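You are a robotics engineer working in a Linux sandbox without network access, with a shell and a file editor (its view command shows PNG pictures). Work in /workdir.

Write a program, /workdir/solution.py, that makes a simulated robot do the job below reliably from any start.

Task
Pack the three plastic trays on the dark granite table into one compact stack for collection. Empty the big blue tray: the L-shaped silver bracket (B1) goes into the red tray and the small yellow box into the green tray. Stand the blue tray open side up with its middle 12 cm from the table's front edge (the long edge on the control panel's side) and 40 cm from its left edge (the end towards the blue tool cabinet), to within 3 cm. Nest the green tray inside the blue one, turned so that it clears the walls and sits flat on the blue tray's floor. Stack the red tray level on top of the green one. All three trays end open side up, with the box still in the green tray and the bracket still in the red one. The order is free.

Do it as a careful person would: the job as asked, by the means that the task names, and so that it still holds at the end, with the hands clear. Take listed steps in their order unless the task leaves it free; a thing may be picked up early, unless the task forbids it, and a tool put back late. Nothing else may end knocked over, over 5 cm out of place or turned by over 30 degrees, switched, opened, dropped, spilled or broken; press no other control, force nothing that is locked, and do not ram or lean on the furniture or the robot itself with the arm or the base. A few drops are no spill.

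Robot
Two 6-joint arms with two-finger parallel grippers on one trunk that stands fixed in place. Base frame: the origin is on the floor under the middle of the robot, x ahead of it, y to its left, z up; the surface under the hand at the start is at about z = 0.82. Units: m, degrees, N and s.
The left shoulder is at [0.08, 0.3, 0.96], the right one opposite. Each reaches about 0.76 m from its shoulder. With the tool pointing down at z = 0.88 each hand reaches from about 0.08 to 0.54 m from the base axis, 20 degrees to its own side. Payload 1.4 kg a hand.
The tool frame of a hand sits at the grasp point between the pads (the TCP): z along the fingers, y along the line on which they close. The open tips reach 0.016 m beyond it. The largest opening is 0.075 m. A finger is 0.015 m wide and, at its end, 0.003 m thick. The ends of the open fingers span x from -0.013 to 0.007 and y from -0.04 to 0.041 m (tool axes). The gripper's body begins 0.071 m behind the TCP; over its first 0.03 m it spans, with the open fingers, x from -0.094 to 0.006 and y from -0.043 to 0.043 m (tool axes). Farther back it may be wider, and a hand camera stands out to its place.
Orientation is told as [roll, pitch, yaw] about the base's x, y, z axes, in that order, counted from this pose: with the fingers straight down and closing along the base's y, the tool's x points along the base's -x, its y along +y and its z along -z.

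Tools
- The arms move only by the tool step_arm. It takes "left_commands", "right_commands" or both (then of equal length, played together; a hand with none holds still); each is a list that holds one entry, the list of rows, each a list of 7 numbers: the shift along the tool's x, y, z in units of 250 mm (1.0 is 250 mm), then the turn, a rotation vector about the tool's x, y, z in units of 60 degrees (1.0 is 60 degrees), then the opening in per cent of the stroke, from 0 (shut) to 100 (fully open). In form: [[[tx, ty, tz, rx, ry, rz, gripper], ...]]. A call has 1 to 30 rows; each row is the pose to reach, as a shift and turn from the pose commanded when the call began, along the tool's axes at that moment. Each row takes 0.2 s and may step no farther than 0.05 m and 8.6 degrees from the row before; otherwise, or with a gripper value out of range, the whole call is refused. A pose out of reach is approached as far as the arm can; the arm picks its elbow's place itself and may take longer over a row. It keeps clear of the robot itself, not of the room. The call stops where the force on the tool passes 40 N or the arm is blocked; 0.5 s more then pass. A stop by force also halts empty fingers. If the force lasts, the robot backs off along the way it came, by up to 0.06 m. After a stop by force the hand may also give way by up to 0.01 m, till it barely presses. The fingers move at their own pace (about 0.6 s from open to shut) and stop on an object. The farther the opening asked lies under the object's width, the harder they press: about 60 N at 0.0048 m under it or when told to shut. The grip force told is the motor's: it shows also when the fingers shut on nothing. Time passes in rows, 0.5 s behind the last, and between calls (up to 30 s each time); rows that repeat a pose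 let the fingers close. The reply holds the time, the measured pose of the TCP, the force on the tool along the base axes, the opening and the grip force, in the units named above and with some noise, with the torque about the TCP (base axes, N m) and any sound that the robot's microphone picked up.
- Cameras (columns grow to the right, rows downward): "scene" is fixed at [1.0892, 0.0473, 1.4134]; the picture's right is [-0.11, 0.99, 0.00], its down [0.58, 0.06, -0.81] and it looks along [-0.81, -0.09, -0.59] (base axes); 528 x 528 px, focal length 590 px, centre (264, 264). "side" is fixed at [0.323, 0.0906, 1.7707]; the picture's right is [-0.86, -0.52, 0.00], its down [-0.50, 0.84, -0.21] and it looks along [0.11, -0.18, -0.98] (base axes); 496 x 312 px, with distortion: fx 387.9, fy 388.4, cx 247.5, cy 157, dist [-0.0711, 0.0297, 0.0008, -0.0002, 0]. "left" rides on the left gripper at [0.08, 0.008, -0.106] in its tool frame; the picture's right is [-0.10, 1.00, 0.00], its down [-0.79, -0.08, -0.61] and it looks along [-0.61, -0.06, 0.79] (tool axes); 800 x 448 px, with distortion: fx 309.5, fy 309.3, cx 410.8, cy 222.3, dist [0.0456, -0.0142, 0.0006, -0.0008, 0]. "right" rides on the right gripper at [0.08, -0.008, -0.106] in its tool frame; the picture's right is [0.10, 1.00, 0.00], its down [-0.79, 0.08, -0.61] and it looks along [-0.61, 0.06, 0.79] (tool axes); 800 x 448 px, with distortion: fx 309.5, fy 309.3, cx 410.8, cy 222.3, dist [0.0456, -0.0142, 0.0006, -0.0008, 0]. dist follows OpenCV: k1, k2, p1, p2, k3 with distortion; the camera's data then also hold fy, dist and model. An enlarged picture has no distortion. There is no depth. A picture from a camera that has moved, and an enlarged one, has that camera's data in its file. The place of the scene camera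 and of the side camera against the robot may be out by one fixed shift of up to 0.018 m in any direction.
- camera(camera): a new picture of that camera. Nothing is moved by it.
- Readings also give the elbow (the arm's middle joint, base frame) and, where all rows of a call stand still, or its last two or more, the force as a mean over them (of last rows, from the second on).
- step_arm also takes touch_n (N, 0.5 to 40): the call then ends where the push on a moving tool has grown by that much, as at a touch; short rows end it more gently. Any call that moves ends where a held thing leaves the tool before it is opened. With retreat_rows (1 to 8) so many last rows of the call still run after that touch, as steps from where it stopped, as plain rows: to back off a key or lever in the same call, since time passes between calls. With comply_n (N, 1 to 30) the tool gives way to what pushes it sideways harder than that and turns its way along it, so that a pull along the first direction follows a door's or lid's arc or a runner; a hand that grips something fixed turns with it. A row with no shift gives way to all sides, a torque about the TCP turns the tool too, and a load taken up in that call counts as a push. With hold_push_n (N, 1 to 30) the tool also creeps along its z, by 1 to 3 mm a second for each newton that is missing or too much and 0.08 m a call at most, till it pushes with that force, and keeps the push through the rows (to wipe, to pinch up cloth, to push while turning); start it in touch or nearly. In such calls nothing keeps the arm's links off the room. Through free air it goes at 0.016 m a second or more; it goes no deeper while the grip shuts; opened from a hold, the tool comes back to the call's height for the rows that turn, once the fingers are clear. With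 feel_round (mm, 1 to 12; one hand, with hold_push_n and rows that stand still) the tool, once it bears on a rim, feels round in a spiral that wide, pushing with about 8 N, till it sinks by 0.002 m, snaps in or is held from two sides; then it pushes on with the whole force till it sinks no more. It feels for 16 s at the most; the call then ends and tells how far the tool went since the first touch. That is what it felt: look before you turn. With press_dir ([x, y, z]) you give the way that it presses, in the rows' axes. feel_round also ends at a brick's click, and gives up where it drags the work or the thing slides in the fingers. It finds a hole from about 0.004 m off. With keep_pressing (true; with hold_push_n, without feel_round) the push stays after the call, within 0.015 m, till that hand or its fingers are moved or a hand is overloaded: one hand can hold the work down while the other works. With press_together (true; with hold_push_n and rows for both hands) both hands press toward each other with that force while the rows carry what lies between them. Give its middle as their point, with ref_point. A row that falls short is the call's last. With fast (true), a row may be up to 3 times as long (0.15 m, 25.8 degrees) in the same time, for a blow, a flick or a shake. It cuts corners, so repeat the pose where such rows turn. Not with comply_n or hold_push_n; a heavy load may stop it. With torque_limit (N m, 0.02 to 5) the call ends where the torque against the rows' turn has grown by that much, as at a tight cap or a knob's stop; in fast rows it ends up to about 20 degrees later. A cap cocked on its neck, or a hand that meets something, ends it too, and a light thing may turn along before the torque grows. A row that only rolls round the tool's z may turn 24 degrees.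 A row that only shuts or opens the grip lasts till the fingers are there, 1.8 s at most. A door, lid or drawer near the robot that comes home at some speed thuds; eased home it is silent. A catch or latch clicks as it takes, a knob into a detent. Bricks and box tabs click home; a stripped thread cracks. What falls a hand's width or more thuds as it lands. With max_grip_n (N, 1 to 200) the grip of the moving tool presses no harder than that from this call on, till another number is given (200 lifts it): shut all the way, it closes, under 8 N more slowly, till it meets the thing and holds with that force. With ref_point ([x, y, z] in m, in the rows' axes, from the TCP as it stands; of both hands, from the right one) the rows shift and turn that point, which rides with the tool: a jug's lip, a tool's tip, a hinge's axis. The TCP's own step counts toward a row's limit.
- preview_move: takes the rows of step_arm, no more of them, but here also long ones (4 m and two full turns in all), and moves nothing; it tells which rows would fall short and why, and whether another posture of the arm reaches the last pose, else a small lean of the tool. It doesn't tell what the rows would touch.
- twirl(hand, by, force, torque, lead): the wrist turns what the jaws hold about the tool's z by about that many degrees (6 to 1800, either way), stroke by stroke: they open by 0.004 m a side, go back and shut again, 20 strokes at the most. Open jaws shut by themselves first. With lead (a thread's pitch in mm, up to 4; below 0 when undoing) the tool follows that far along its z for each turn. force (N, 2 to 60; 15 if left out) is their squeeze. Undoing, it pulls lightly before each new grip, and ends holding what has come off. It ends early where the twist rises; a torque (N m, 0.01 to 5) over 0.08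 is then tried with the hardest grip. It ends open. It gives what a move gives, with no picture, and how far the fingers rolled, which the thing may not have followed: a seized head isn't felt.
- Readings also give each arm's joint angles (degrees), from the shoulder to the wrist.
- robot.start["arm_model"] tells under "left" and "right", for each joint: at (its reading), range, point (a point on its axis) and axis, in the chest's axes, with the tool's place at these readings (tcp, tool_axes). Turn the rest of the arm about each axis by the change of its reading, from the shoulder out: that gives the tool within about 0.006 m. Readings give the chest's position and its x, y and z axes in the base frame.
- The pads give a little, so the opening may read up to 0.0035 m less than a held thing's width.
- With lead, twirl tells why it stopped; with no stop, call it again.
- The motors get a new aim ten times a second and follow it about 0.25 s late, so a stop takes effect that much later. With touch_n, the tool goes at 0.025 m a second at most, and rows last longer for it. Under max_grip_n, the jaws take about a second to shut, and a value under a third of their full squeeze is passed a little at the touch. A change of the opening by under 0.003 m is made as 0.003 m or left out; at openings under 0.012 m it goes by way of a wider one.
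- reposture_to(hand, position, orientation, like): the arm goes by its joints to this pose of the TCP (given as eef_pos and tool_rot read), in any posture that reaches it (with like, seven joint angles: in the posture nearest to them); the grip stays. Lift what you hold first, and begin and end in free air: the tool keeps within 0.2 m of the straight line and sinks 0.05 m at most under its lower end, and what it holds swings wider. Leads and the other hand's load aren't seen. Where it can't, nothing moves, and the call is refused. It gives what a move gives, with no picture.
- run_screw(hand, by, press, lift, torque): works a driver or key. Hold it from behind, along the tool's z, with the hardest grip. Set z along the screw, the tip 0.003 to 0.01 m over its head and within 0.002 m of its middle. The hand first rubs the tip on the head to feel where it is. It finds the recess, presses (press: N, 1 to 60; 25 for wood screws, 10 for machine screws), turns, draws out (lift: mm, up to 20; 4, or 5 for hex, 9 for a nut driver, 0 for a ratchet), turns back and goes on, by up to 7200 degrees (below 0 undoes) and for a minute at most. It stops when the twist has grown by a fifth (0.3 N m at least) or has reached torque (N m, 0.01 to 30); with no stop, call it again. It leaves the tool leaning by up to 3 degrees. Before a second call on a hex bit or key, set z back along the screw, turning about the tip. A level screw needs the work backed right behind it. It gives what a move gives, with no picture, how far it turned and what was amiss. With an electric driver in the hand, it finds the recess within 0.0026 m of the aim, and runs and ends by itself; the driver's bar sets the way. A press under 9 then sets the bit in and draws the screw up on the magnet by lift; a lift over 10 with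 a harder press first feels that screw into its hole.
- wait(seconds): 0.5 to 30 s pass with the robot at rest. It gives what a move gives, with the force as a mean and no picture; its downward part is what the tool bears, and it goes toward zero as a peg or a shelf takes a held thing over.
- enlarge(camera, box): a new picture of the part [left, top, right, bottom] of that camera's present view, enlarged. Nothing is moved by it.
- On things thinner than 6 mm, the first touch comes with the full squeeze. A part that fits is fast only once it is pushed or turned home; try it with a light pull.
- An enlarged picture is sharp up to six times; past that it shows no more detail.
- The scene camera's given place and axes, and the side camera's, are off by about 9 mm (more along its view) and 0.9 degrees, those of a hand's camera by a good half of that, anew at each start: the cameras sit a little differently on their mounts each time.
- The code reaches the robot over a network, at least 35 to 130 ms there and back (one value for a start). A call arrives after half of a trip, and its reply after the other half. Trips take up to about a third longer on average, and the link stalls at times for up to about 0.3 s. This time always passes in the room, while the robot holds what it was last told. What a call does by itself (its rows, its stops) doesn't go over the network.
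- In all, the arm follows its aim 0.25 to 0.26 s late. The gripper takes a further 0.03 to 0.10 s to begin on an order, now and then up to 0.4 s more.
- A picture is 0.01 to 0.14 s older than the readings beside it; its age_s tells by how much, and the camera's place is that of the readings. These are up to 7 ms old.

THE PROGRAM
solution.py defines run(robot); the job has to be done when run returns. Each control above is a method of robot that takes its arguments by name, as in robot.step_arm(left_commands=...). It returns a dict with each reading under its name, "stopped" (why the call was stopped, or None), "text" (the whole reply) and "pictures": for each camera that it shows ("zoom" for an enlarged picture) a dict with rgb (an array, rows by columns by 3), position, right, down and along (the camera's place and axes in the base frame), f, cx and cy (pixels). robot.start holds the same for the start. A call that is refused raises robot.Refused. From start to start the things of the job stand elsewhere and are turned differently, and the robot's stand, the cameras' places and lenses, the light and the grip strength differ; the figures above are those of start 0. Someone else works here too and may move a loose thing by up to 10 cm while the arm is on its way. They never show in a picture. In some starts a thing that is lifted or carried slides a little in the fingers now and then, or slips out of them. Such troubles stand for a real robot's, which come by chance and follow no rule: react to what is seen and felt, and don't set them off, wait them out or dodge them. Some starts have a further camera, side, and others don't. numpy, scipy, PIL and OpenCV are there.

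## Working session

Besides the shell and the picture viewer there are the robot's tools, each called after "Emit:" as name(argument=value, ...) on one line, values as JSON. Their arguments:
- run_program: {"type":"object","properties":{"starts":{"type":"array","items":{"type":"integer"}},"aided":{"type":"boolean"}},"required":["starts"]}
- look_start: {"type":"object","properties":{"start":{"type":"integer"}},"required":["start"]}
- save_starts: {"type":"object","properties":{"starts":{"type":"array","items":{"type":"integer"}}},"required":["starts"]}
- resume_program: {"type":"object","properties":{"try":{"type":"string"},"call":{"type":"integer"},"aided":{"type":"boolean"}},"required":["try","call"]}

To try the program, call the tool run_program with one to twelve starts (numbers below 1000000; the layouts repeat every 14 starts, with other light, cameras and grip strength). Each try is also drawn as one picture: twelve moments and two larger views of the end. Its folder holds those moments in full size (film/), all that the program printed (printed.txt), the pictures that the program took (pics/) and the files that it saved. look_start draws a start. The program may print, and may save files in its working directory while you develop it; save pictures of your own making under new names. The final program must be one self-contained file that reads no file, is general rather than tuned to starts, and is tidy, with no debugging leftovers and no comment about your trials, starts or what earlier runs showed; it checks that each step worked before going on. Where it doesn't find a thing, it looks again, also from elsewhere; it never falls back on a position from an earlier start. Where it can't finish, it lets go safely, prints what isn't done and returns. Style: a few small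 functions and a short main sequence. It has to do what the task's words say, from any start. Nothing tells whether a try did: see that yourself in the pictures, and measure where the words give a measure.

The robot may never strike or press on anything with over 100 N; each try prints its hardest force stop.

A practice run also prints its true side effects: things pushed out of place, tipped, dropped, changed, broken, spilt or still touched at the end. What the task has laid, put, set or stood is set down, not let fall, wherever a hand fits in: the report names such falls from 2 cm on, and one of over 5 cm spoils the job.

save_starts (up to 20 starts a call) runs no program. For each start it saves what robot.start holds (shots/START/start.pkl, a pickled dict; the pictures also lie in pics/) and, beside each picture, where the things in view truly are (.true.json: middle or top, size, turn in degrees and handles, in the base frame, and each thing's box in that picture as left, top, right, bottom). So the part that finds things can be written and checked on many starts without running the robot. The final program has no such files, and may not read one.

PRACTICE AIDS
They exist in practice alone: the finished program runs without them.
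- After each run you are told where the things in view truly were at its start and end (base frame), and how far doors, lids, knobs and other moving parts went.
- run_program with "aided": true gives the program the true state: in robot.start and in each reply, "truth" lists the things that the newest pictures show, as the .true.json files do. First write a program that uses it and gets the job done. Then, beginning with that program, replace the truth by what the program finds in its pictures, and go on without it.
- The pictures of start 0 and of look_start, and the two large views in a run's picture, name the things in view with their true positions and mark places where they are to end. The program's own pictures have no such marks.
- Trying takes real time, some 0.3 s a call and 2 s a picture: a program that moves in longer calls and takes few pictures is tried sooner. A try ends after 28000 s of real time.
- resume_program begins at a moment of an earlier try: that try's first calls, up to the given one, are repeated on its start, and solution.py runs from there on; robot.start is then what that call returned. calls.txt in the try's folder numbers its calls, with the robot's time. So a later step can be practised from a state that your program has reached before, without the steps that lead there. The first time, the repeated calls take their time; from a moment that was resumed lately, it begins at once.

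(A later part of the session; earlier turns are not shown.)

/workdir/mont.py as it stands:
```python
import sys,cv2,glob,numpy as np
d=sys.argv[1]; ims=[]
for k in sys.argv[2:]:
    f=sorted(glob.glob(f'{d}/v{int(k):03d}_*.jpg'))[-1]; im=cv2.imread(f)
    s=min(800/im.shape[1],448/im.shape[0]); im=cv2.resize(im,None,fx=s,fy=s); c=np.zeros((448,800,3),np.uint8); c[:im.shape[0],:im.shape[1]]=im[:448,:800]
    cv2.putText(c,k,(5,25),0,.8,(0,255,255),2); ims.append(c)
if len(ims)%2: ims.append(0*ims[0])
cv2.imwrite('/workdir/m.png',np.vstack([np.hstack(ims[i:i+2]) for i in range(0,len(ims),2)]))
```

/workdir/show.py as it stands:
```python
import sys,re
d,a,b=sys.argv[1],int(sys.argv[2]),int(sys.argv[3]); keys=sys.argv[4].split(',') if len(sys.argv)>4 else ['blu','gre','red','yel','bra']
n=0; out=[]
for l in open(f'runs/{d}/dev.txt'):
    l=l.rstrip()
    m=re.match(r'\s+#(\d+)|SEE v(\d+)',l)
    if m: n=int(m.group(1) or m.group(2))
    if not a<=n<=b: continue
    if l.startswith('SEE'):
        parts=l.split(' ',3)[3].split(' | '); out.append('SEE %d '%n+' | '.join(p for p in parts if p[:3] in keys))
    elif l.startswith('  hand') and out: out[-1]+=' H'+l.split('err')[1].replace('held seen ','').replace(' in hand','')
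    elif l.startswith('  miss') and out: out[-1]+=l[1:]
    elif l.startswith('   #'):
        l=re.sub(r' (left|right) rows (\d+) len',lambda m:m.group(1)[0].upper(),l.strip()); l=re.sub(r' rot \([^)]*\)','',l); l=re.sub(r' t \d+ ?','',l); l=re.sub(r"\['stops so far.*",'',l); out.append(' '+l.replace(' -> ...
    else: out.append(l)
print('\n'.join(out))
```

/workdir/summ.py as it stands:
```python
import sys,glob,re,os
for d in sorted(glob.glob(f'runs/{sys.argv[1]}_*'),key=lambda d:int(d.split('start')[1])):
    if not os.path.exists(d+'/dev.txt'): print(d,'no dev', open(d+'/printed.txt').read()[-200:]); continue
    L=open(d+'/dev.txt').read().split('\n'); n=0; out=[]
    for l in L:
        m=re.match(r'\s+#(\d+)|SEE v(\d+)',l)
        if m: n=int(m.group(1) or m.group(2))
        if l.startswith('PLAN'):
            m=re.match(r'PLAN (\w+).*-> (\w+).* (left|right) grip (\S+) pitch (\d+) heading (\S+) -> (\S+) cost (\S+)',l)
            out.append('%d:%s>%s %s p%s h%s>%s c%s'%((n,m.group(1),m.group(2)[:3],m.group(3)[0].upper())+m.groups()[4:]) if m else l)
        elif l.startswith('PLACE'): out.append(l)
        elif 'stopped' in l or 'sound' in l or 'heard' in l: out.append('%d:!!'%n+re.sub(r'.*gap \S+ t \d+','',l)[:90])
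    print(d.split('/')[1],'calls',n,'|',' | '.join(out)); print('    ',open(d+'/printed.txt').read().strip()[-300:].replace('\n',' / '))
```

Emit:
run_program(starts=[7,14,15,16,17,18,19,20], aided=true)

```text
start 7: the program ran to its end; ended at 270 s after 190 calls; force stops 0; side effects: none; picture: runs/010_start7/film.png
truly, at the start (base frame, m): angle bracket middle [0.569, -0.041, 0.831], turned -90.0 degrees; reject tray middle [0.47, 0.185, 0.837], turned 0.0 degrees; stylus box middle [0.566, -0.131, 0.832], turned 0.0 degrees; pass tray middle [0.481, -0.322, 0.837], turned -11.0 degrees; incoming tray middle [0.536, -0.069, 0.834], turned -90.0 degrees; granite table middle [0.95, -0.48, 0.755], turned -90.0 degrees; speed dial middle [0.64, -0.278, 0.852], turned to 75.0 degrees (shut 0.0, open 150.0); program dial middle [0.64, -0.344, 0.852], turned to 0.0 degrees (shut 0.0, open 150.0); minus y key middle [0.646, -0.428, 0.847], slid to -0.0 (shut 0.0, open 0.003); minus x key middle [0.676, -0.398, 0.847], slid to -0.0 (shut 0.0, open 0.003); dome light switch middle [0.706, -0.305, 0.846], turned to -11.0 degrees (shut -11.0, open 11.0); back light switch middle [0.706, -0.34, 0.846], turned to -11.0 degrees (shut -11.0, open 11.0); ring light switch middle [0.706, -0.27, 0.846], turned to 11.0 degrees (shut -11.0, open 11.0); plus x key middle [0.676, -0.458, 0.847], slid to -0.0 (shut 0.0, open 0.003); down key middle [0.654, -0.504, 0.847], slid to -0.0 (shut 0.0, open 0.003); plus y key middle [0.706, -0.428, 0.847], slid to -0.0 (shut 0.0, open 0.003)
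truly, at the end (base frame, m): angle bracket middle [0.481, 0.188, 0.831], turned -2.0 degrees; reject tray middle [0.47, 0.185, 0.837], turned 0.0 degrees; stylus box middle [0.462, -0.044, 0.836], turned 91.0 degrees; pass tray middle [0.462, -0.046, 0.841], turned 92.0 degrees; incoming tray middle [0.461, -0.046, 0.834], turned -89.0 degrees; granite table middle [0.95, -0.48, 0.755], turned -90.0 degrees; program dial middle [0.64, -0.344, 0.852], turned to 0.0 degrees (shut 0.0, open 150.0); speed dial middle [0.64, -0.278, 0.852], turned to 75.0 degrees (shut 0.0, open 150.0); minus y key middle [0.646, -0.428, 0.847], slid to -0.0 (shut 0.0, open 0.003); minus x key middle [0.676, -0.398, 0.847], slid to -0.0 (shut 0.0, open 0.003); down key middle [0.654, -0.504, 0.847], slid to -0.0 (shut 0.0, open 0.003); plus x key middle [0.676, -0.458, 0.847], slid to -0.0 (shut 0.0, open 0.003); back light switch middle [0.706, -0.34, 0.846], turned to -11.0 degrees (shut -11.0, open 11.0); dome light switch middle [0.706, -0.305, 0.846], turned to -11.0 degrees (shut -11.0, open 11.0); park key middle [0.654, -0.55, 0.847], slid to -0.0 (shut 0.0, open 0.003); plus y key middle [0.706, -0.428, 0.847], slid to -0.0 (shut 0.0, open 0.003)
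truly, parts that move: speed dial turns from 0 (shut) to 150 (open) degrees: 75 at the start, 75 to 75 on the way, 75 at the end; program dial turns from 0 (shut) to 150 (open) degrees: 0 at the start, 0 to 0 on the way, 0 at the end; minus y key slides from 0 (shut) to 3 (open) mm: -0 at the start, -0 to -0 on the way, -0 at the end; minus x key slides from 0 (shut) to 3 (open) mm: -0 at the start, -0 to -0 on the way, -0 at the end; dome light switch turns from -11 (shut) to 11 (open) degrees: -11 at the start, -11 to -11 on the way, -11 at the end; back light switch turns from -11 (shut) to 11 (open) degrees: -11 at the start, -11 to -11 on the way, -11 at the end; ring light switch turns from -11 (shut) to 11 (open) degrees: 11 at the start, 11 to 11 on the way, 11 at the end; plus x key slides from 0 (shut) to 3 (open) mm: -0 at the start, -0 to -0 on the way, -0 at the end
meError('repeats')
                             ^^^^^^^^^^^^^^^^^^^^^^^^^^^^^
RuntimeError: repeats

start 14: the program ran to its end; ended at 197 s after 136 calls; force stops 0; side effects: none; picture: runs/010_start14/film.png
truly, at the start (base frame, m): angle bracket middle [0.606, 0.075, 0.831], turned -90.0 degrees; reject tray middle [0.486, 0.229, 0.837], turned -9.0 degrees; stylus box middle [0.603, -0.015, 0.832], turned 0.0 degrees; pass tray middle [0.466, -0.227, 0.837], turned -148.0 degrees; incoming tray middle [0.573, 0.047, 0.834], turned -90.0 degrees; granite table middle [1.0, -0.43, 0.755], turned -90.0 degrees; program dial middle [0.69, -0.294, 0.852], turned to 0.0 degrees (shut 0.0, open 150.0); speed dial middle [0.69, -0.228, 0.852], turned to 75.0 degrees (shut 0.0, open 150.0); minus y key middle [0.696, -0.378, 0.847], slid to -0.0 (shut 0.0, open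 0.003); minus x key middle [0.726, -0.348, 0.847], slid to -0.0 (shut 0.0, open 0.003); down key middle [0.704, -0.454, 0.847], slid to -0.0 (shut 0.0, open 0.003); plus x key middle [0.726, -0.408, 0.847], slid to -0.0 (shut 0.0, open 0.003); back light switch middle [0.756, -0.29, 0.846], turned to -11.0 degrees (shut -11.0, open 11.0); dome light switch middle [0.756, -0.255, 0.846], turned to -11.0 degrees (shut -11.0, open 11.0); park key middle [0.704, -0.5, 0.847], slid to -0.0 (shut 0.0, open 0.003); plus y key middle [0.756, -0.378, 0.847], slid to -0.0 (shut 0.0, open 0.003)
truly, at the end (base frame, m): angle bracket middle [0.532, -0.003, 0.87], turned -90.0 degrees; reject tray middle [0.522, 0.004, 0.876], turned 1.0 degrees; stylus box middle [0.52, 0.006, 0.836], turned 91.0 degrees; pass tray middle [0.52, 0.006, 0.841], turned -89.0 degrees; incoming tray middle [0.52, 0.004, 0.834], turned -89.0 degrees; granite table middle [1.0, -0.43, 0.755], turned -90.0 degrees; program dial middle [0.69, -0.294, 0.852], turned to 0.0 degrees (shut 0.0, open 150.0); minus y key middle [0.696, -0.378, 0.847], slid to -0.0 (shut 0.0, open 0.003); down key middle [0.704, -0.454, 0.847], slid to -0.0 (shut 0.0, open 0.003); speed dial middle [0.69, -0.228, 0.852], turned to 75.0 degrees (shut 0.0, open 150.0); minus x key middle [0.726, -0.348, 0.847], slid to -0.0 (shut 0.0, open 0.003); plus x key middle [0.726, -0.408, 0.847], slid to -0.0 (shut 0.0, open 0.003); park key middle [0.704, -0.5, 0.847], slid to -0.0 (shut 0.0, open 0.003); run key middle [0.704, -0.54, 0.847], slid to -0.0 (shut 0.0, open 0.003); plus y key middle [0.756, -0.378, 0.847], slid to -0.0 (shut 0.0, open 0.003); up key middle [0.751, -0.454, 0.847], slid to -0.0 (shut 0.0, open 0.003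)
truly, parts that move: program dial turns from 0 (shut) to 150 (open) degrees: 0 at the start, 0 to 0 on the way, 0 at the end; speed dial turns from 0 (shut) to 150 (open) degrees: 75 at the start, 75 to 75 on the way, 75 at the end; minus y key slides from 0 (shut) to 3 (open) mm: -0 at the start, -0 to -0 on the way, -0 at the end; minus x key slides from 0 (shut) to 3 (open) mm: -0 at the start, -0 to -0 on the way, -0 at the end; down key slides from 0 (shut) to 3 (open) mm: -0 at the start, -0 to -0 on the way, -0 at the end; plus x key slides from 0 (shut) to 3 (open) mm: -0 at the start, -0 to -0 on the way, -0 at the end; back light switch turns from -11 (shut) to 11 (open) degrees: -11 at the start, -11 to -11 on the way, -11 at the end; dome light switch turns from -11 (shut) to 11 (open) degrees: -11 at the start, -11 to -11 on the way, -11 at the end
The trays are stacked, with the box in the green one and the bracket in the red one.

start 15: the program ran to its end; ended at 200 s after 140 calls; force stops 0; side effects: none; picture: runs/010_start15/film.png
truly, at the start (base frame, m): angle bracket middle [0.579, -0.063, 0.831], turned -90.0 degrees; reject tray middle [0.52, 0.172, 0.837], turned -131.0 degrees; stylus box middle [0.576, -0.153, 0.832], turned 0.0 degrees; pass tray middle [0.449, -0.338, 0.837], turned 16.0 degrees; incoming tray middle [0.546, -0.091, 0.834], turned -90.0 degrees; granite table middle [0.95, -0.48, 0.755], turned -90.0 degrees; speed dial middle [0.64, -0.278, 0.852], turned to 75.0 degrees (shut 0.0, open 150.0); program dial middle [0.64, -0.344, 0.852], turned to 0.0 degrees (shut 0.0, open 150.0); minus y key middle [0.646, -0.428, 0.847], slid to -0.0 (shut 0.0, open 0.003); minus x key middle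 [0.676, -0.398, 0.847], slid to -0.0 (shut 0.0, open 0.003); dome light switch middle [0.706, -0.305, 0.846], turned to -11.0 degrees (shut -11.0, open 11.0); back light switch middle [0.706, -0.34, 0.846], turned to -11.0 degrees (shut -11.0, open 11.0); ring light switch middle [0.706, -0.27, 0.846], turned to 11.0 degrees (shut -11.0, open 11.0); plus x key middle [0.676, -0.458, 0.847], slid to -0.0 (shut 0.0, open 0.003); down key middle [0.654, -0.504, 0.847], slid to -0.0 (shut 0.0, open 0.003); plus y key middle [0.706, -0.428, 0.847], slid to -0.0 (shut 0.0, open 0.003)
truly, at the end (base frame, m): angle bracket middle [0.467, -0.057, 0.87], turned -89.0 degrees; reject tray middle [0.462, -0.046, 0.876], turned 180.0 degrees; stylus box middle [0.468, -0.043, 0.836], turned 89.0 degrees; pass tray middle [0.464, -0.043, 0.841], turned 90.0 degrees; incoming tray middle [0.463, -0.045, 0.834], turned -90.0 degrees; granite table middle [0.95, -0.48, 0.755], turned -90.0 degrees; program dial middle [0.64, -0.344, 0.852], turned to 0.0 degrees (shut 0.0, open 150.0); speed dial middle [0.64, -0.278, 0.852], turned to 75.0 degrees (shut 0.0, open 150.0); minus y key middle [0.646, -0.428, 0.847], slid to -0.0 (shut 0.0, open 0.003); minus x key middle [0.676, -0.398, 0.847], slid to -0.0 (shut 0.0, open 0.003); down key middle [0.654, -0.504, 0.847], slid to -0.0 (shut 0.0, open 0.003); plus x key middle [0.676, -0.458, 0.847], slid to -0.0 (shut 0.0, open 0.003); back light switch middle [0.706, -0.34, 0.846], turned to -11.0 degrees (shut -11.0, open 11.0); dome light switch middle [0.706, -0.305, 0.846], turned to -11.0 degrees (shut -11.0, open 11.0); park key middle [0.654, -0.55, 0.847], slid to -0.0 (shut 0.0, open 0.003); plus y key middle [0.706, -0.428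, 0.847], slid to -0.0 (shut 0.0, open 0.003)
truly, parts that move: speed dial turns from 0 (shut) to 150 (open) degrees: 75 at the start, 75 to 75 on the way, 75 at the end; program dial turns from 0 (shut) to 150 (open) degrees: 0 at the start, 0 to 0 on the way, 0 at the end; minus y key slides from 0 (shut) to 3 (open) mm: -0 at the start, -0 to -0 on the way, -0 at the end; minus x key slides from 0 (shut) to 3 (open) mm: -0 at the start, -0 to -0 on the way, -0 at the end; dome light switch turns from -11 (shut) to 11 (open) degrees: -11 at the start, -11 to -11 on the way, -11 at the end; back light switch turns from -11 (shut) to 11 (open) degrees: -11 at the start, -11 to -11 on the way, -11 at the end; ring light switch turns from -11 (shut) to 11 (open) degrees: 11 at the start, 11 to 11 on the way, 11 at the end; plus x key slides from 0 (shut) to 3 (open) mm: -0 at the start, -0 to -0 on the way, -0 at the end
The trays are stacked, with the box in the green one and the bracket in the red one.

start 16: the program ran to its end; ended at 210 s after 150 calls; force stops 0; side effects: none; picture: runs/010_start16/film.png
truly, at the start (base frame, m): angle bracket middle [0.622, 0.064, 0.831], turned -90.0 degrees; reject tray middle [0.524, 0.265, 0.837], turned -160.0 degrees; stylus box middle [0.619, -0.026, 0.832], turned 0.0 degrees; pass tray middle [0.531, -0.204, 0.837], turned 117.0 degrees; incoming tray middle [0.589, 0.036, 0.834], turned -90.0 degrees; granite table middle [1.0, -0.43, 0.755], turned -90.0 degrees; program dial middle [0.69, -0.294, 0.852], turned to 0.0 degrees (shut 0.0, open 150.0); speed dial middle [0.69, -0.228, 0.852], turned to 75.0 degrees (shut 0.0, open 150.0); minus y key middle [0.696, -0.378, 0.847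], slid to -0.0 (shut 0.0, open 0.003); minus x key middle [0.726, -0.348, 0.847], slid to -0.0 (shut 0.0, open 0.003); down key middle [0.704, -0.454, 0.847], slid to -0.0 (shut 0.0, open 0.003); plus x key middle [0.726, -0.408, 0.847], slid to -0.0 (shut 0.0, open 0.003); back light switch middle [0.756, -0.29, 0.846], turned to -11.0 degrees (shut -11.0, open 11.0); dome light switch middle [0.756, -0.255, 0.846], turned to -11.0 degrees (shut -11.0, open 11.0); park key middle [0.704, -0.5, 0.847], slid to -0.0 (shut 0.0, open 0.003); plus y key middle [0.756, -0.378, 0.847], slid to -0.0 (shut 0.0, open 0.003)
truly, at the end (base frame, m): angle bracket middle [0.513, -0.018, 0.893], turned -95.0 degrees; reject tray middle [0.513, 0.005, 0.876], turned -179.0 degrees; stylus box middle [0.513, 0.006, 0.836], turned 0.0 degrees; pass tray middle [0.512, 0.006, 0.841], turned 90.0 degrees; incoming tray middle [0.512, 0.003, 0.834], turned -90.0 degrees; granite table middle [1.0, -0.43, 0.755], turned -90.0 degrees; program dial middle [0.69, -0.294, 0.852], turned to 0.0 degrees (shut 0.0, open 150.0); minus y key middle [0.696, -0.378, 0.847], slid to -0.0 (shut 0.0, open 0.003); speed dial middle [0.69, -0.228, 0.852], turned to 75.0 degrees (shut 0.0, open 150.0); down key middle [0.704, -0.454, 0.847], slid to -0.0 (shut 0.0, open 0.003); minus x key middle [0.726, -0.348, 0.847], slid to -0.0 (shut 0.0, open 0.003); plus x key middle [0.726, -0.408, 0.847], slid to -0.0 (shut 0.0, open 0.003); park key middle [0.704, -0.5, 0.847], slid to -0.0 (shut 0.0, open 0.003); run key middle [0.704, -0.54, 0.847], slid to -0.0 (shut 0.0, open 0.003); plus y key middle [0.756, -0.378, 0.847], slid to -0.0 (shut 0.0, open 0.003); up key middle [0.751, -0.454, 0.847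], slid to -0.0 (shut 0.0, open 0.003)
truly, parts that move: program dial turns from 0 (shut) to 150 (open) degrees: 0 at the start, 0 to 0 on the way, 0 at the end; speed dial turns from 0 (shut) to 150 (open) degrees: 75 at the start, 75 to 75 on the way, 75 at the end; minus y key slides from 0 (shut) to 3 (open) mm: -0 at the start, -0 to -0 on the way, -0 at the end; minus x key slides from 0 (shut) to 3 (open) mm: -0 at the start, -0 to -0 on the way, -0 at the end; down key slides from 0 (shut) to 3 (open) mm: -0 at the start, -0 to -0 on the way, -0 at the end; plus x key slides from 0 (shut) to 3 (open) mm: -0 at the start, -0 to -0 on the way, -0 at the end; back light switch turns from -11 (shut) to 11 (open) degrees: -11 at the start, -11 to -11 on the way, -11 at the end; dome light switch turns from -11 (shut) to 11 (open) degrees: -11 at the start, -11 to -11 on the way, -11 at the end
The bracket slipped out of the fingers.
The trays are stacked, with the box in the green one and the bracket in the red one.

start 17: the program ran to its end; ended at 202 s after 141 calls; force stops 0; side effects: none; picture: runs/010_start17/film.png
truly, at the start (base frame, m): angle bracket middle [0.624, 0.011, 0.831], turned -90.0 degrees; reject tray middle [0.493, 0.28, 0.837], turned 39.0 degrees; stylus box middle [0.621, -0.079, 0.832], turned 0.0 degrees; pass tray middle [0.487, -0.226, 0.837], turned -33.0 degrees; incoming tray middle [0.591, -0.017, 0.834], turned -90.0 degrees; granite table middle [0.95, -0.43, 0.755], turned -90.0 degrees; program dial middle [0.64, -0.294, 0.852], turned to 0.0 degrees (shut 0.0, open 150.0); speed dial middle [0.64, -0.228, 0.852], turned to 75.0 degrees (shut 0.0, open 150.0); minus y key middle [0.646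, -0.378, 0.847], slid to -0.0 (shut 0.0, open 0.003); minus x key middle [0.676, -0.348, 0.847], slid to -0.0 (shut 0.0, open 0.003); down key middle [0.654, -0.454, 0.847], slid to -0.0 (shut 0.0, open 0.003); plus x key middle [0.676, -0.408, 0.847], slid to -0.0 (shut 0.0, open 0.003); back light switch middle [0.706, -0.29, 0.846], turned to -11.0 degrees (shut -11.0, open 11.0); dome light switch middle [0.706, -0.255, 0.846], turned to -11.0 degrees (shut -11.0, open 11.0); plus y key middle [0.706, -0.378, 0.847], slid to -0.0 (shut 0.0, open 0.003); ring light switch middle [0.706, -0.22, 0.846], turned to 11.0 degrees (shut -11.0, open 11.0)
truly, at the end (base frame, m): angle bracket middle [0.478, 0.001, 0.87], turned -44.0 degrees; reject tray middle [0.464, 0.004, 0.876], turned 1.0 degrees; stylus box middle [0.461, 0.005, 0.836], turned -45.0 degrees; pass tray middle [0.461, 0.006, 0.841], turned -90.0 degrees; incoming tray middle [0.461, 0.003, 0.834], turned -90.0 degrees; granite table middle [0.95, -0.43, 0.755], turned -90.0 degrees; minus y key middle [0.646, -0.378, 0.847], slid to -0.0 (shut 0.0, open 0.003); program dial middle [0.64, -0.294, 0.852], turned to 0.0 degrees (shut 0.0, open 150.0); down key middle [0.654, -0.454, 0.847], slid to -0.0 (shut 0.0, open 0.003); speed dial middle [0.64, -0.228, 0.852], turned to 75.0 degrees (shut 0.0, open 150.0); plus x key middle [0.676, -0.408, 0.847], slid to -0.0 (shut 0.0, open 0.003); minus x key middle [0.676, -0.348, 0.847], slid to -0.0 (shut 0.0, open 0.003); park key middle [0.654, -0.5, 0.847], slid to -0.0 (shut 0.0, open 0.003); run key middle [0.654, -0.54, 0.847], slid to -0.0 (shut 0.0, open 0.003); plus y key middle [0.706, -0.378, 0.847], slid to -0.0 (shut 0.0, open 0.003); up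 key middle [0.701, -0.454, 0.847], slid to -0.0 (shut 0.0, open 0.003)
truly, parts that move: program dial turns from 0 (shut) to 150 (open) degrees: 0 at the start, 0 to 0 on the way, 0 at the end; speed dial turns from 0 (shut) to 150 (open) degrees: 75 at the start, 75 to 75 on the way, 75 at the end; minus y key slides from 0 (shut) to 3 (open) mm: -0 at the start, -0 to -0 on the way, -0 at the end; minus x key slides from 0 (shut) to 3 (open) mm: -0 at the start, -0 to -0 on the way, -0 at the end; down key slides from 0 (shut) to 3 (open) mm: -0 at the start, -0 to -0 on the way, -0 at the end; plus x key slides from 0 (shut) to 3 (open) mm: -0 at the start, -0 to -0 on the way, -0 at the end; back light switch turns from -11 (shut) to 11 (open) degrees: -11 at the start, -11 to -11 on the way, -11 at the end; dome light switch turns from -11 (shut) to 11 (open) degrees: -11 at the start, -11 to -11 on the way, -11 at the end
The trays are stacked, with the box in the green one and the bracket in the red one.

start 18: the program ran to its end; ended at 207 s after 138 calls; force stops 0; side effects: none; picture: runs/010_start18/film.png
truly, at the start (base frame, m): angle bracket middle [0.63, -0.027, 0.831], turned -90.0 degrees; reject tray middle [0.551, 0.176, 0.837], turned 65.0 degrees; stylus box middle [0.627, -0.117, 0.832], turned 0.0 degrees; pass tray middle [0.509, -0.337, 0.837], turned 38.0 degrees; incoming tray middle [0.597, -0.055, 0.834], turned -90.0 degrees; granite table middle [1.0, -0.48, 0.755], turned -90.0 degrees; speed dial middle [0.69, -0.278, 0.852], turned to 75.0 degrees (shut 0.0, open 150.0); program dial middle [0.69, -0.344, 0.852], turned to 0.0 degrees (shut 0.0, open 150.0); minus y key middle [0.696, -0.428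, 0.847], slid to -0.0 (shut 0.0, open 0.003); minus x key middle [0.726, -0.398, 0.847], slid to -0.0 (shut 0.0, open 0.003); dome light switch middle [0.756, -0.305, 0.846], turned to -11.0 degrees (shut -11.0, open 11.0); ring light switch middle [0.756, -0.27, 0.846], turned to 11.0 degrees (shut -11.0, open 11.0); back light switch middle [0.756, -0.34, 0.846], turned to -11.0 degrees (shut -11.0, open 11.0); plus x key middle [0.726, -0.458, 0.847], slid to -0.0 (shut 0.0, open 0.003); down key middle [0.704, -0.504, 0.847], slid to -0.0 (shut 0.0, open 0.003); plus y key middle [0.756, -0.428, 0.847], slid to -0.0 (shut 0.0, open 0.003)
truly, at the end (base frame, m): angle bracket middle [0.513, -0.059, 0.87], turned -180.0 degrees; reject tray middle [0.519, -0.049, 0.876], turned 0.0 degrees; stylus box middle [0.519, -0.046, 0.836], turned 45.0 degrees; pass tray middle [0.517, -0.046, 0.841], turned 90.0 degrees; incoming tray middle [0.515, -0.049, 0.834], turned -91.0 degrees; granite table middle [1.0, -0.48, 0.755], turned -90.0 degrees; program dial middle [0.69, -0.344, 0.852], turned to 0.0 degrees (shut 0.0, open 150.0); minus y key middle [0.696, -0.428, 0.847], slid to -0.0 (shut 0.0, open 0.003); speed dial middle [0.69, -0.278, 0.852], turned to 75.0 degrees (shut 0.0, open 150.0); down key middle [0.704, -0.504, 0.847], slid to -0.0 (shut 0.0, open 0.003); minus x key middle [0.726, -0.398, 0.847], slid to -0.0 (shut 0.0, open 0.003); plus x key middle [0.726, -0.458, 0.847], slid to -0.0 (shut 0.0, open 0.003); park key middle [0.704, -0.55, 0.847], slid to -0.0 (shut 0.0, open 0.003); back light switch middle [0.756, -0.34, 0.846], turned to -11.0 degrees (shut -11.0, open 11.0); plus y key middle [0.756, -0.428, 0.847], slid to -0.0 (shut 0.0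, open 0.003)
truly, parts that move: speed dial turns from 0 (shut) to 150 (open) degrees: 75 at the start, 75 to 75 on the way, 75 at the end; program dial turns from 0 (shut) to 150 (open) degrees: 0 at the start, 0 to 0 on the way, 0 at the end; minus y key slides from 0 (shut) to 3 (open) mm: -0 at the start, -0 to -0 on the way, -0 at the end; minus x key slides from 0 (shut) to 3 (open) mm: -0 at the start, -0 to -0 on the way, -0 at the end; dome light switch turns from -11 (shut) to 11 (open) degrees: -11 at the start, -11 to -11 on the way, -11 at the end; ring light switch turns from -11 (shut) to 11 (open) degrees: 11 at the start, 11 to 11 on the way, 11 at the end; back light switch turns from -11 (shut) to 11 (open) degrees: -11 at the start, -11 to -11 on the way, -11 at the end; plus x key slides from 0 (shut) to 3 (open) mm: -0 at the start, -0 to -0 on the way, -0 at the end
The trays are stacked, with the box in the green one and the bracket in the red one.

start 19: the program ran to its end; ended at 196 s after 135 calls; force stops 0; side effects: none; picture: runs/010_start19/film.png
truly, at the start (base frame, m): angle bracket middle [0.578, 0.076, 0.831], turned -90.0 degrees; reject tray middle [0.463, 0.262, 0.837], turned -129.0 degrees; stylus box middle [0.575, -0.014, 0.832], turned 0.0 degrees; pass tray middle [0.437, -0.248, 0.837], turned -44.0 degrees; incoming tray middle [0.545, 0.048, 0.834], turned -90.0 degrees; granite table middle [0.95, -0.38, 0.755], turned -90.0 degrees; program dial middle [0.64, -0.244, 0.852], turned to 0.0 degrees (shut 0.0, open 150.0); minus y key middle [0.646, -0.328, 0.847], slid to -0.0 (shut 0.0, open 0.003); speed dial middle [0.64, -0.178, 0.852], turned to 75.0 degrees (shut 0.0,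 open 150.0); down key middle [0.654, -0.404, 0.847], slid to -0.0 (shut 0.0, open 0.003); minus x key middle [0.676, -0.298, 0.847], slid to -0.0 (shut 0.0, open 0.003); plus x key middle [0.676, -0.358, 0.847], slid to -0.0 (shut 0.0, open 0.003); park key middle [0.654, -0.45, 0.847], slid to -0.0 (shut 0.0, open 0.003); plus y key middle [0.706, -0.328, 0.847], slid to -0.0 (shut 0.0, open 0.003); back light switch middle [0.706, -0.24, 0.846], turned to -11.0 degrees (shut -11.0, open 11.0); run key middle [0.654, -0.49, 0.847], slid to -0.0 (shut 0.0, open 0.003)
truly, at the end (base frame, m): angle bracket middle [0.466, 0.042, 0.87], turned -136.0 degrees; reject tray middle [0.466, 0.051, 0.876], turned 179.0 degrees; stylus box middle [0.463, 0.051, 0.836], turned -45.0 degrees; pass tray middle [0.463, 0.051, 0.841], turned -90.0 degrees; incoming tray middle [0.463, 0.051, 0.834], turned -90.0 degrees; granite table middle [0.95, -0.38, 0.755], turned -90.0 degrees; minus y key middle [0.646, -0.328, 0.847], slid to -0.0 (shut 0.0, open 0.003); down key middle [0.654, -0.404, 0.847], slid to -0.0 (shut 0.0, open 0.003); park key middle [0.654, -0.45, 0.847], slid to -0.0 (shut 0.0, open 0.003); program dial middle [0.64, -0.244, 0.852], turned to 0.0 degrees (shut 0.0, open 150.0); run key middle [0.654, -0.49, 0.847], slid to -0.0 (shut 0.0, open 0.003); plus x key middle [0.676, -0.358, 0.847], slid to -0.0 (shut 0.0, open 0.003); minus x key middle [0.676, -0.298, 0.847], slid to -0.0 (shut 0.0, open 0.003); up key middle [0.701, -0.404, 0.847], slid to -0.0 (shut 0.0, open 0.003); speed dial middle [0.64, -0.178, 0.852], turned to 75.0 degrees (shut 0.0, open 150.0); zero key middle [0.701, -0.45, 0.847], slid to -0.0 (shut 0.0, open 0.003)
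truly, parts that move: program dial turns from 0 (shut) to 150 (open) degrees: 0 at the start, 0 to 0 on the way, 0 at the end; minus y key slides from 0 (shut) to 3 (open) mm: -0 at the start, -0 to -0 on the way, -0 at the end; speed dial turns from 0 (shut) to 150 (open) degrees: 75 at the start, 75 to 75 on the way, 75 at the end; down key slides from 0 (shut) to 3 (open) mm: -0 at the start, -0 to -0 on the way, -0 at the end; minus x key slides from 0 (shut) to 3 (open) mm: -0 at the start, -0 to -0 on the way, -0 at the end; plus x key slides from 0 (shut) to 3 (open) mm: -0 at the start, -0 to -0 on the way, -0 at the end; park key slides from 0 (shut) to 3 (open) mm: -0 at the start, -0 to -0 on the way, -0 at the end; plus y key slides from 0 (shut) to 3 (open) mm: -0 at the start, -0 to -0 on the way, -0 at the end
The trays are stacked, with the box in the green one and the bracket in the red one.

start 20: the program ran to its end; ended at 222 s after 154 calls; force stops 0; side effects: none; picture: runs/010_start20/film.png
truly, at the start (base frame, m): angle bracket middle [0.632, -0.025, 0.831], turned -90.0 degrees; reject tray middle [0.499, 0.166, 0.837], turned 124.0 degrees; stylus box middle [0.629, -0.115, 0.832], turned 0.0 degrees; pass tray middle [0.518, -0.331, 0.837], turned 20.0 degrees; incoming tray middle [0.599, -0.053, 0.834], turned -90.0 degrees; granite table middle [0.95, -0.48, 0.755], turned -90.0 degrees; speed dial middle [0.64, -0.278, 0.852], turned to 75.0 degrees (shut 0.0, open 150.0); program dial middle [0.64, -0.344, 0.852], turned to 0.0 degrees (shut 0.0, open 150.0); minus y key middle [0.646, -0.428, 0.847], slid to -0.0 (shut 0.0, open 0.003); minus x key middle [0.676, -0.398, 0.847], slid to -0.0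 (shut 0.0, open 0.003); dome light switch middle [0.706, -0.305, 0.846], turned to -11.0 degrees (shut -11.0, open 11.0); back light switch middle [0.706, -0.34, 0.846], turned to -11.0 degrees (shut -11.0, open 11.0); ring light switch middle [0.706, -0.27, 0.846], turned to 11.0 degrees (shut -11.0, open 11.0); plus x key middle [0.676, -0.458, 0.847], slid to -0.0 (shut 0.0, open 0.003); down key middle [0.654, -0.504, 0.847], slid to -0.0 (shut 0.0, open 0.003); plus y key middle [0.706, -0.428, 0.847], slid to -0.0 (shut 0.0, open 0.003)
truly, at the end (base frame, m): angle bracket middle [0.456, -0.038, 0.87], turned 44.0 degrees; reject tray middle [0.463, -0.048, 0.876], turned 180.0 degrees; stylus box middle [0.464, -0.046, 0.836], turned 45.0 degrees; pass tray middle [0.463, -0.047, 0.841], turned 91.0 degrees; incoming tray middle [0.462, -0.048, 0.834], turned -90.0 degrees; granite table middle [0.95, -0.48, 0.755], turned -90.0 degrees; program dial middle [0.64, -0.344, 0.852], turned to 0.0 degrees (shut 0.0, open 150.0); minus y key middle [0.646, -0.428, 0.847], slid to -0.0 (shut 0.0, open 0.003); speed dial middle [0.64, -0.278, 0.852], turned to 75.0 degrees (shut 0.0, open 150.0); minus x key middle [0.676, -0.398, 0.847], slid to -0.0 (shut 0.0, open 0.003); down key middle [0.654, -0.504, 0.847], slid to -0.0 (shut 0.0, open 0.003); plus x key middle [0.676, -0.458, 0.847], slid to -0.0 (shut 0.0, open 0.003); park key middle [0.654, -0.55, 0.847], slid to -0.0 (shut 0.0, open 0.003); back light switch middle [0.706, -0.34, 0.846], turned to -11.0 degrees (shut -11.0, open 11.0); plus y key middle [0.706, -0.428, 0.847], slid to -0.0 (shut 0.0, open 0.003); dome light switch middle [0.706, -0.305, 0.846], turned to -11.0 degrees (shut -11.0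, open 11.0)
truly, parts that move: speed dial turns from 0 (shut) to 150 (open) degrees: 75 at the start, 75 to 75 on the way, 75 at the end; program dial turns from 0 (shut) to 150 (open) degrees: 0 at the start, 0 to 0 on the way, 0 at the end; minus y key slides from 0 (shut) to 3 (open) mm: -0 at the start, -0 to -0 on the way, -0 at the end; minus x key slides from 0 (shut) to 3 (open) mm: -0 at the start, -0 to -0 on the way, -0 at the end; dome light switch turns from -11 (shut) to 11 (open) degrees: -11 at the start, -11 to -11 on the way, -11 at the end; back light switch turns from -11 (shut) to 11 (open) degrees: -11 at the start, -11 to -11 on the way, -11 at the end; ring light switch turns from -11 (shut) to 11 (open) degrees: 11 at the start, 11 to 11 on the way, 11 at the end; plus x key slides from 0 (shut) to 3 (open) mm: -0 at the start, -0 to -0 on the way, -0 at the end
The red tray slipped out of the fingers.
The trays are stacked, with the box in the green one and the bracket in the red one.
```

```bash
cd /workdir; python3 summ.py 010 | grep -E "start(7|16|20) " | cut -c1-700; python3 trouble.py 010; python3 show.py 010_start16 44 72 red,bra | cut -c1-260
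```

```text
010_start7 calls 190 | PLACE (462,-44,820) 89.8 (2,6) | 12:blue>Non R p15 h-0>-0 c10.2 | 35:bracket>red L p25 h-89>-0 c12.0 | 58:yellow>gre R p15 h0>-11 c11.7 | 81:green>blu R p15 h-101>1 c10.8 | 122:green>blu R p15 h1>1 c9.5 | 146:green>blu R p15 h1>1 c9.5 | 168:green>blu R p15 h1>1 c9.5 | 190:green>blu R p15 h1>1 c9.5
010_start16 calls 150 | PLACE (511,2,820) 90.2 (1,2) | 12:blue>Non L p25 h0>0 c12.3 | 34:bracket>red L p35 h-0>20 c15.5 | 42:!! stopped in row 7 (left hand): the held thing left the tool; the commanded pose is now the | 49:bracket>red L p35 h4>20 c15.6 | 74:yellow>gre R p25 h0>27 c12.8 | 95:green>blu R p15 h27>-0 c11.3 | 124:red>gre L p25 h20>1 c10.9
010_start20 calls 154 | PLACE (464,-47,820) 90.1 (4,3) | 12:blue>Non R p25 h0>0 c11.7 | 34:bracket>red L p25 h-90>-11 c12.3 | 58:yellow>gre R p15 h-0>-26 c12.9 | 81:green>blu R p15 h-71>0 c10.1 | 107:red>gre L p15 h34>-90 c12.4 | 117:!! stopped in row 9 (left hand): the held thing left the tool; the commanded pose is now the | 125:red>gre L p35 h-74>0 c13.9
010_start14 []
010_start15 []
010_start16 ['44:angl moved [6. 2. 0.] 4', '133:angl tilt 90']
010_start17 []
010_start18 []
010_start19 []
010_start20 []
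010_start7 []
 #44L 54 g47(512,50,916) F (7,-3,1) 35.0 miss (0,-0,-2)
SEE 46 red* (522,265,0) 20 t0 e(-2,0,0)0 T0 | bra* (547,31,4) -86 t0 e(-4,-1,0)0 T0 H (-2,-1,-1) (-2,-1,1)
 #47L 371 g100(363,371,1034) F (0,0,-0) 75.0 miss (1,1,2)
SEE 48 red* (522,265,0) 20 t0 e(-2,-0,0)0 T0 | bra* (551,33,4) -86 t0 e(-0,1,0)-0 T0
SEE 49 red* (522,265,0) 20 t0 e(-2,-0,0)-0 T0 | bra* (551,33,4) -86 t0 e(-0,1,0)-0 T0
PLAN bracket -> red tray left grip (-12,11,19) pitch 35 heading 4 -> 20 cost 15.6 0.4s
 #50L 376 g47(517,52,915) F (-4,5,-2) 35.0 miss (-1,1,-1)
SEE 51 red* (522,265,0) 20 t0 e(-2,0,0)-0 T0 | bra* (547,32,4) -84 t0 e(-4,-0,0)2 T0 H (-3,-0,-1) (-2,-1,1)
 #52L 57 g47(556,51,879) F (-8,4,-0) 35.0 miss (3,-0,3)
SEE 53 red* (522,265,0) 20 t0 e(-2,0,0)0 T0 | bra* (547,32,4) -86 t0 e(-4,0,0)0 T0 H (-4,-1,-1) (-2,-1,0)
 #54L 40 g47(556,54,845) F (-0,-1,0) 35.0 miss (2,1,1)
SEE 55 red (522,265,0) 20 t0 e(-2,0,0)0 T0 | bra (547,32,4) -86 t0 e(-4,0,0)0 T0 H (-4,-1,-0) (-2,-1,0)
 #56L 0 g0(556,54,843) F (0,0,2) 21.5
 #57L 63 g0(553,56,883) F (-1,-0,-3) 21.5 miss (-3,1,-8)
 #58L 10 g0(557,53,893) F (1,-1,-2) 21.5 miss (1,-1,2)
SEE 59 red* (522,266,0) 20 t0 e(-2,1,0)0 T0 | bra! (548,31,53) -86 t1 e(-4,-2,-0)0 T1 H (-4,-1,-2) (-2,-1,0) False (-14,18,16)
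 #60L 117 g0(543,169,892) F (5,-2,-1) 21.5 miss (-1,1,-1)
SEE 61 red* (522,266,0) 20 t0 e(-2,1,0)0 T0 | bra! (539,146,54) -78 t0 e(-3,-2,-1)0 T0 H (-2,-1,-0) (-2,-1,0) False (-14,18,16)
 #62L 116 g0(532,283,890) F (4,-2,-1) 21.5 miss (1,-1,-0)
SEE 63 red (522,266,0) 20 t0 e(-2,1,0)0 T0 | bra! (532,260,52) -70 t0 e(-2,-2,-1)0 T5 H (-2,-0,-0) (-2,-1,1) False (-14,18,16)
SEE 64 red* (522,265,0) 21 t0 e(-2,-0,0)1 T0 | bra! (532,260,52) -70 t0 e(-2,-2,-1)0 T5
 #65L 63 g0(532,283,843) F (-0,0,4) 21.5 miss (2,1,5)
SEE 66 red* (522,265,0) 21 t0 e(-2,-0,0)1 T0 | bra! (530,261,7) -69 t0 e(-4,-2,0)1 T5 H (-3,-0,2) (-2,-1,1) False (-14,18,16)
 #67L 0 g47(532,283,840) F (-3,0,1) 35.5
 #68L 65 g47(532,283,891) F (0,-1,-3) 35.5 miss (-1,0,-2)
 #69L 51 g47(496,268,924) F (4,1,-0) 35.5 miss (2,-1,3)
SEE 71 red* (522,265,0) 20 t0 e(-2,0,0)0 T0 | bra* (531,264,4) -69 t0 e(-3,1,0)-0 T0 H (-2,1,1) (-2,-2,1)
 #72L 199 g100(362,370,1028) F (-2,-3,-5) 75.0 miss (-0,0,-0)
```

```bash
cd /workdir; python3 show.py 010_start16 38 43 red,bra | cut -c1-260; python3 show.py 010_start16 128 150 red,bra | cut -c1-260; python3 mont.py runs/010_start16 130 133 135 150
```

```text
SEE 38 red (522,265,0) 20 t0 e(-2,0,0)-0 T0 | bra* (542,30,4) -90 t0 e(-3,0,0)0 T0 H (-4,-1,-1) (-2,-1,0)
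 #39L 35 g47(553,50,847) F (-1,1,2) 35.0 miss (2,-1,3)
SEE 40 red (522,265,0) 20 t0 e(-2,0,0)-0 T0 | bra* (541,30,4) -90 t0 e(-4,0,0)0 T0 H (-4,-1,-0) (-2,-1,0)
 #41L 0 g0(553,50,847) F (-0,-1,3) 21.0
 #42L 63 g0(552,50,888) F (-0,-0,0) 0.0stopped in row 7 (left hand): the held thing left the tool; the commanded pose is now the measured one ['stopped in row 7 (left hand): the held thing left the tool; the commanded pose is now t miss (-1,1,-7)
 #43L 0 g47(552,50,888) F (-1,1,-1) 35.0
SEE 128 red* (522,265,0) 20 t0 e(-2,-0,0)-0 T0 | bra* (531,263,4) -68 t0 e(-3,-0,0)1 T0 H (-2,-1,1) (-2,-2,0)
 #129L 34 g36(504,315,852) F (1,-1,2) 27.0 miss (3,2,1)
SEE 130 red* (522,265,0) 20 t0 e(-2,-0,0)-0 T0 | bra* (530,263,4) -68 t0 e(-4,0,0)1 T0 H (-3,0,1) (-2,-2,1)
 #131L 0 g0(503,315,850) F (0,-1,2) 2.5
 #132L 69 g0(497,316,898) F (0,0,-4) 2.2 miss (-7,0,-9)
 #133L 13 g0(503,316,907) F (1,-0,-4) 2.2 miss (-1,1,0)
SEE 134 red*! (523,266,55) 19 t2 e(-1,-1,0)-1 T2 | bra (531,265,59) -68 t2 e(0,20,-21)85 T90 H (-2,0,1) (-2,-2,1) True (1,54,30)
 #135L 130 g0(507,190,912) F (-5,2,-3) 2.2 miss (2,1,2)
SEE 136 red*! (519,137,58) 10 t1 e(-1,-1,0)-1 T1 | bra (526,134,62) -77 t1 e(4,19,-22)55 T90 H (-2,-0,0) (-2,-2,1) True (1,54,30)
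 #137L 130 g0(509,60,912) F (-12,7,-4) 2.2 miss (2,0,1)
SEE 139 red*! (509,5,53) 1 t2 e(-2,-1,-3)0 T2 | bra (516,1,57) -87 t2 e(5,18,-25)-59 T89 H (-3,-0,-5) (-3,-0,1) True (1,54,29)
 #140L 12 g0(511,59,894) F (7,-4,-0) 2.2 miss (3,-1,2)
SEE 142 red*! (512,4,39) 1 t0 e(-1,-1,-1)0 T1 | bra (518,1,43) -87 t0 e(5,19,-23)93 T90 H (-4,-0,-3) (-3,-0,2) True (1,54,29)
 #143L 0 g36(511,60,894) F (1,-0,0) 27.2
 #144L 33 g36(511,59,935) F (-3,3,-3) 27.2 miss (0,-1,-0)
 #145L 56 g36(472,58,968) F (6,-5,2) 27.2 miss (1,-1,3)
SEE 147 red* (512,4,39) 1 t0 e(-1,-1,0)-0 T0 | bra (519,1,43) -87 t0 e(6,19,-23)8 T90 H (-4,-3,-2) (-2,-1,1)
 #148L 338 g100(364,374,1031) F (-4,-1,-2) 75.0 miss (0,1,-1)
SEE 149 red* (512,4,39) 1 t0 e(-1,-1,1)0 T0 | bra (519,0,43) -86 t0 e(6,18,-22)9 T90
SEE 150 red* (512,5,39) 1 t0 e(-1,-0,1)0 T0 | bra (519,1,43) -86 t0 e(6,19,-22)9 T90Traceback (most recent call last):
  File "/workdir/mont.py", line 4, in <module>
    f=sorted(glob.glob(f'{d}/v{int(k):03d}_*.jpg'))[-1]; im=cv2.imread(f)
      ~~~~~~~~~~~~~~~~~~~~~~~~~~~~~~~~~~~~~~~~~~~~~^^^^
IndexError: list index out of range
```

```bash
cd /workdir; python3 mont.py runs/010_start16 130 134 147 150; grep -A3 "#13[123] " runs/010_start16/dev.txt | cut -c1-300 | grep "#"; grep "#42 " runs/010_start16/dev.txt
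```

```text
   #131 left rows 2 len 0 g0 -> (503,315,850) rot (2,-24,18) F (0,-1,2) gap 2.5 t 188  
   #132 left rows 7 len 69 g0 -> (497,316,898) rot (3,-22,18) F (0,0,-4) gap 2.2 t 190  
   #133 left rows 3 len 13 g0 -> (503,316,907) rot (3,-24,18) F (1,-0,-4) gap 2.2 t 191  
   #42 left rows 7 len 63 g0 -> (552,50,888) rot (2,-34,-1) F (-0,-0,0) gap 0.0 t 79 stopped in row 7 (left hand): the held thing left the tool; the commanded pose is now the measured one ['stopped in row 7 (left hand): the held thing left the tool; the commanded pose is now the measured one']
```

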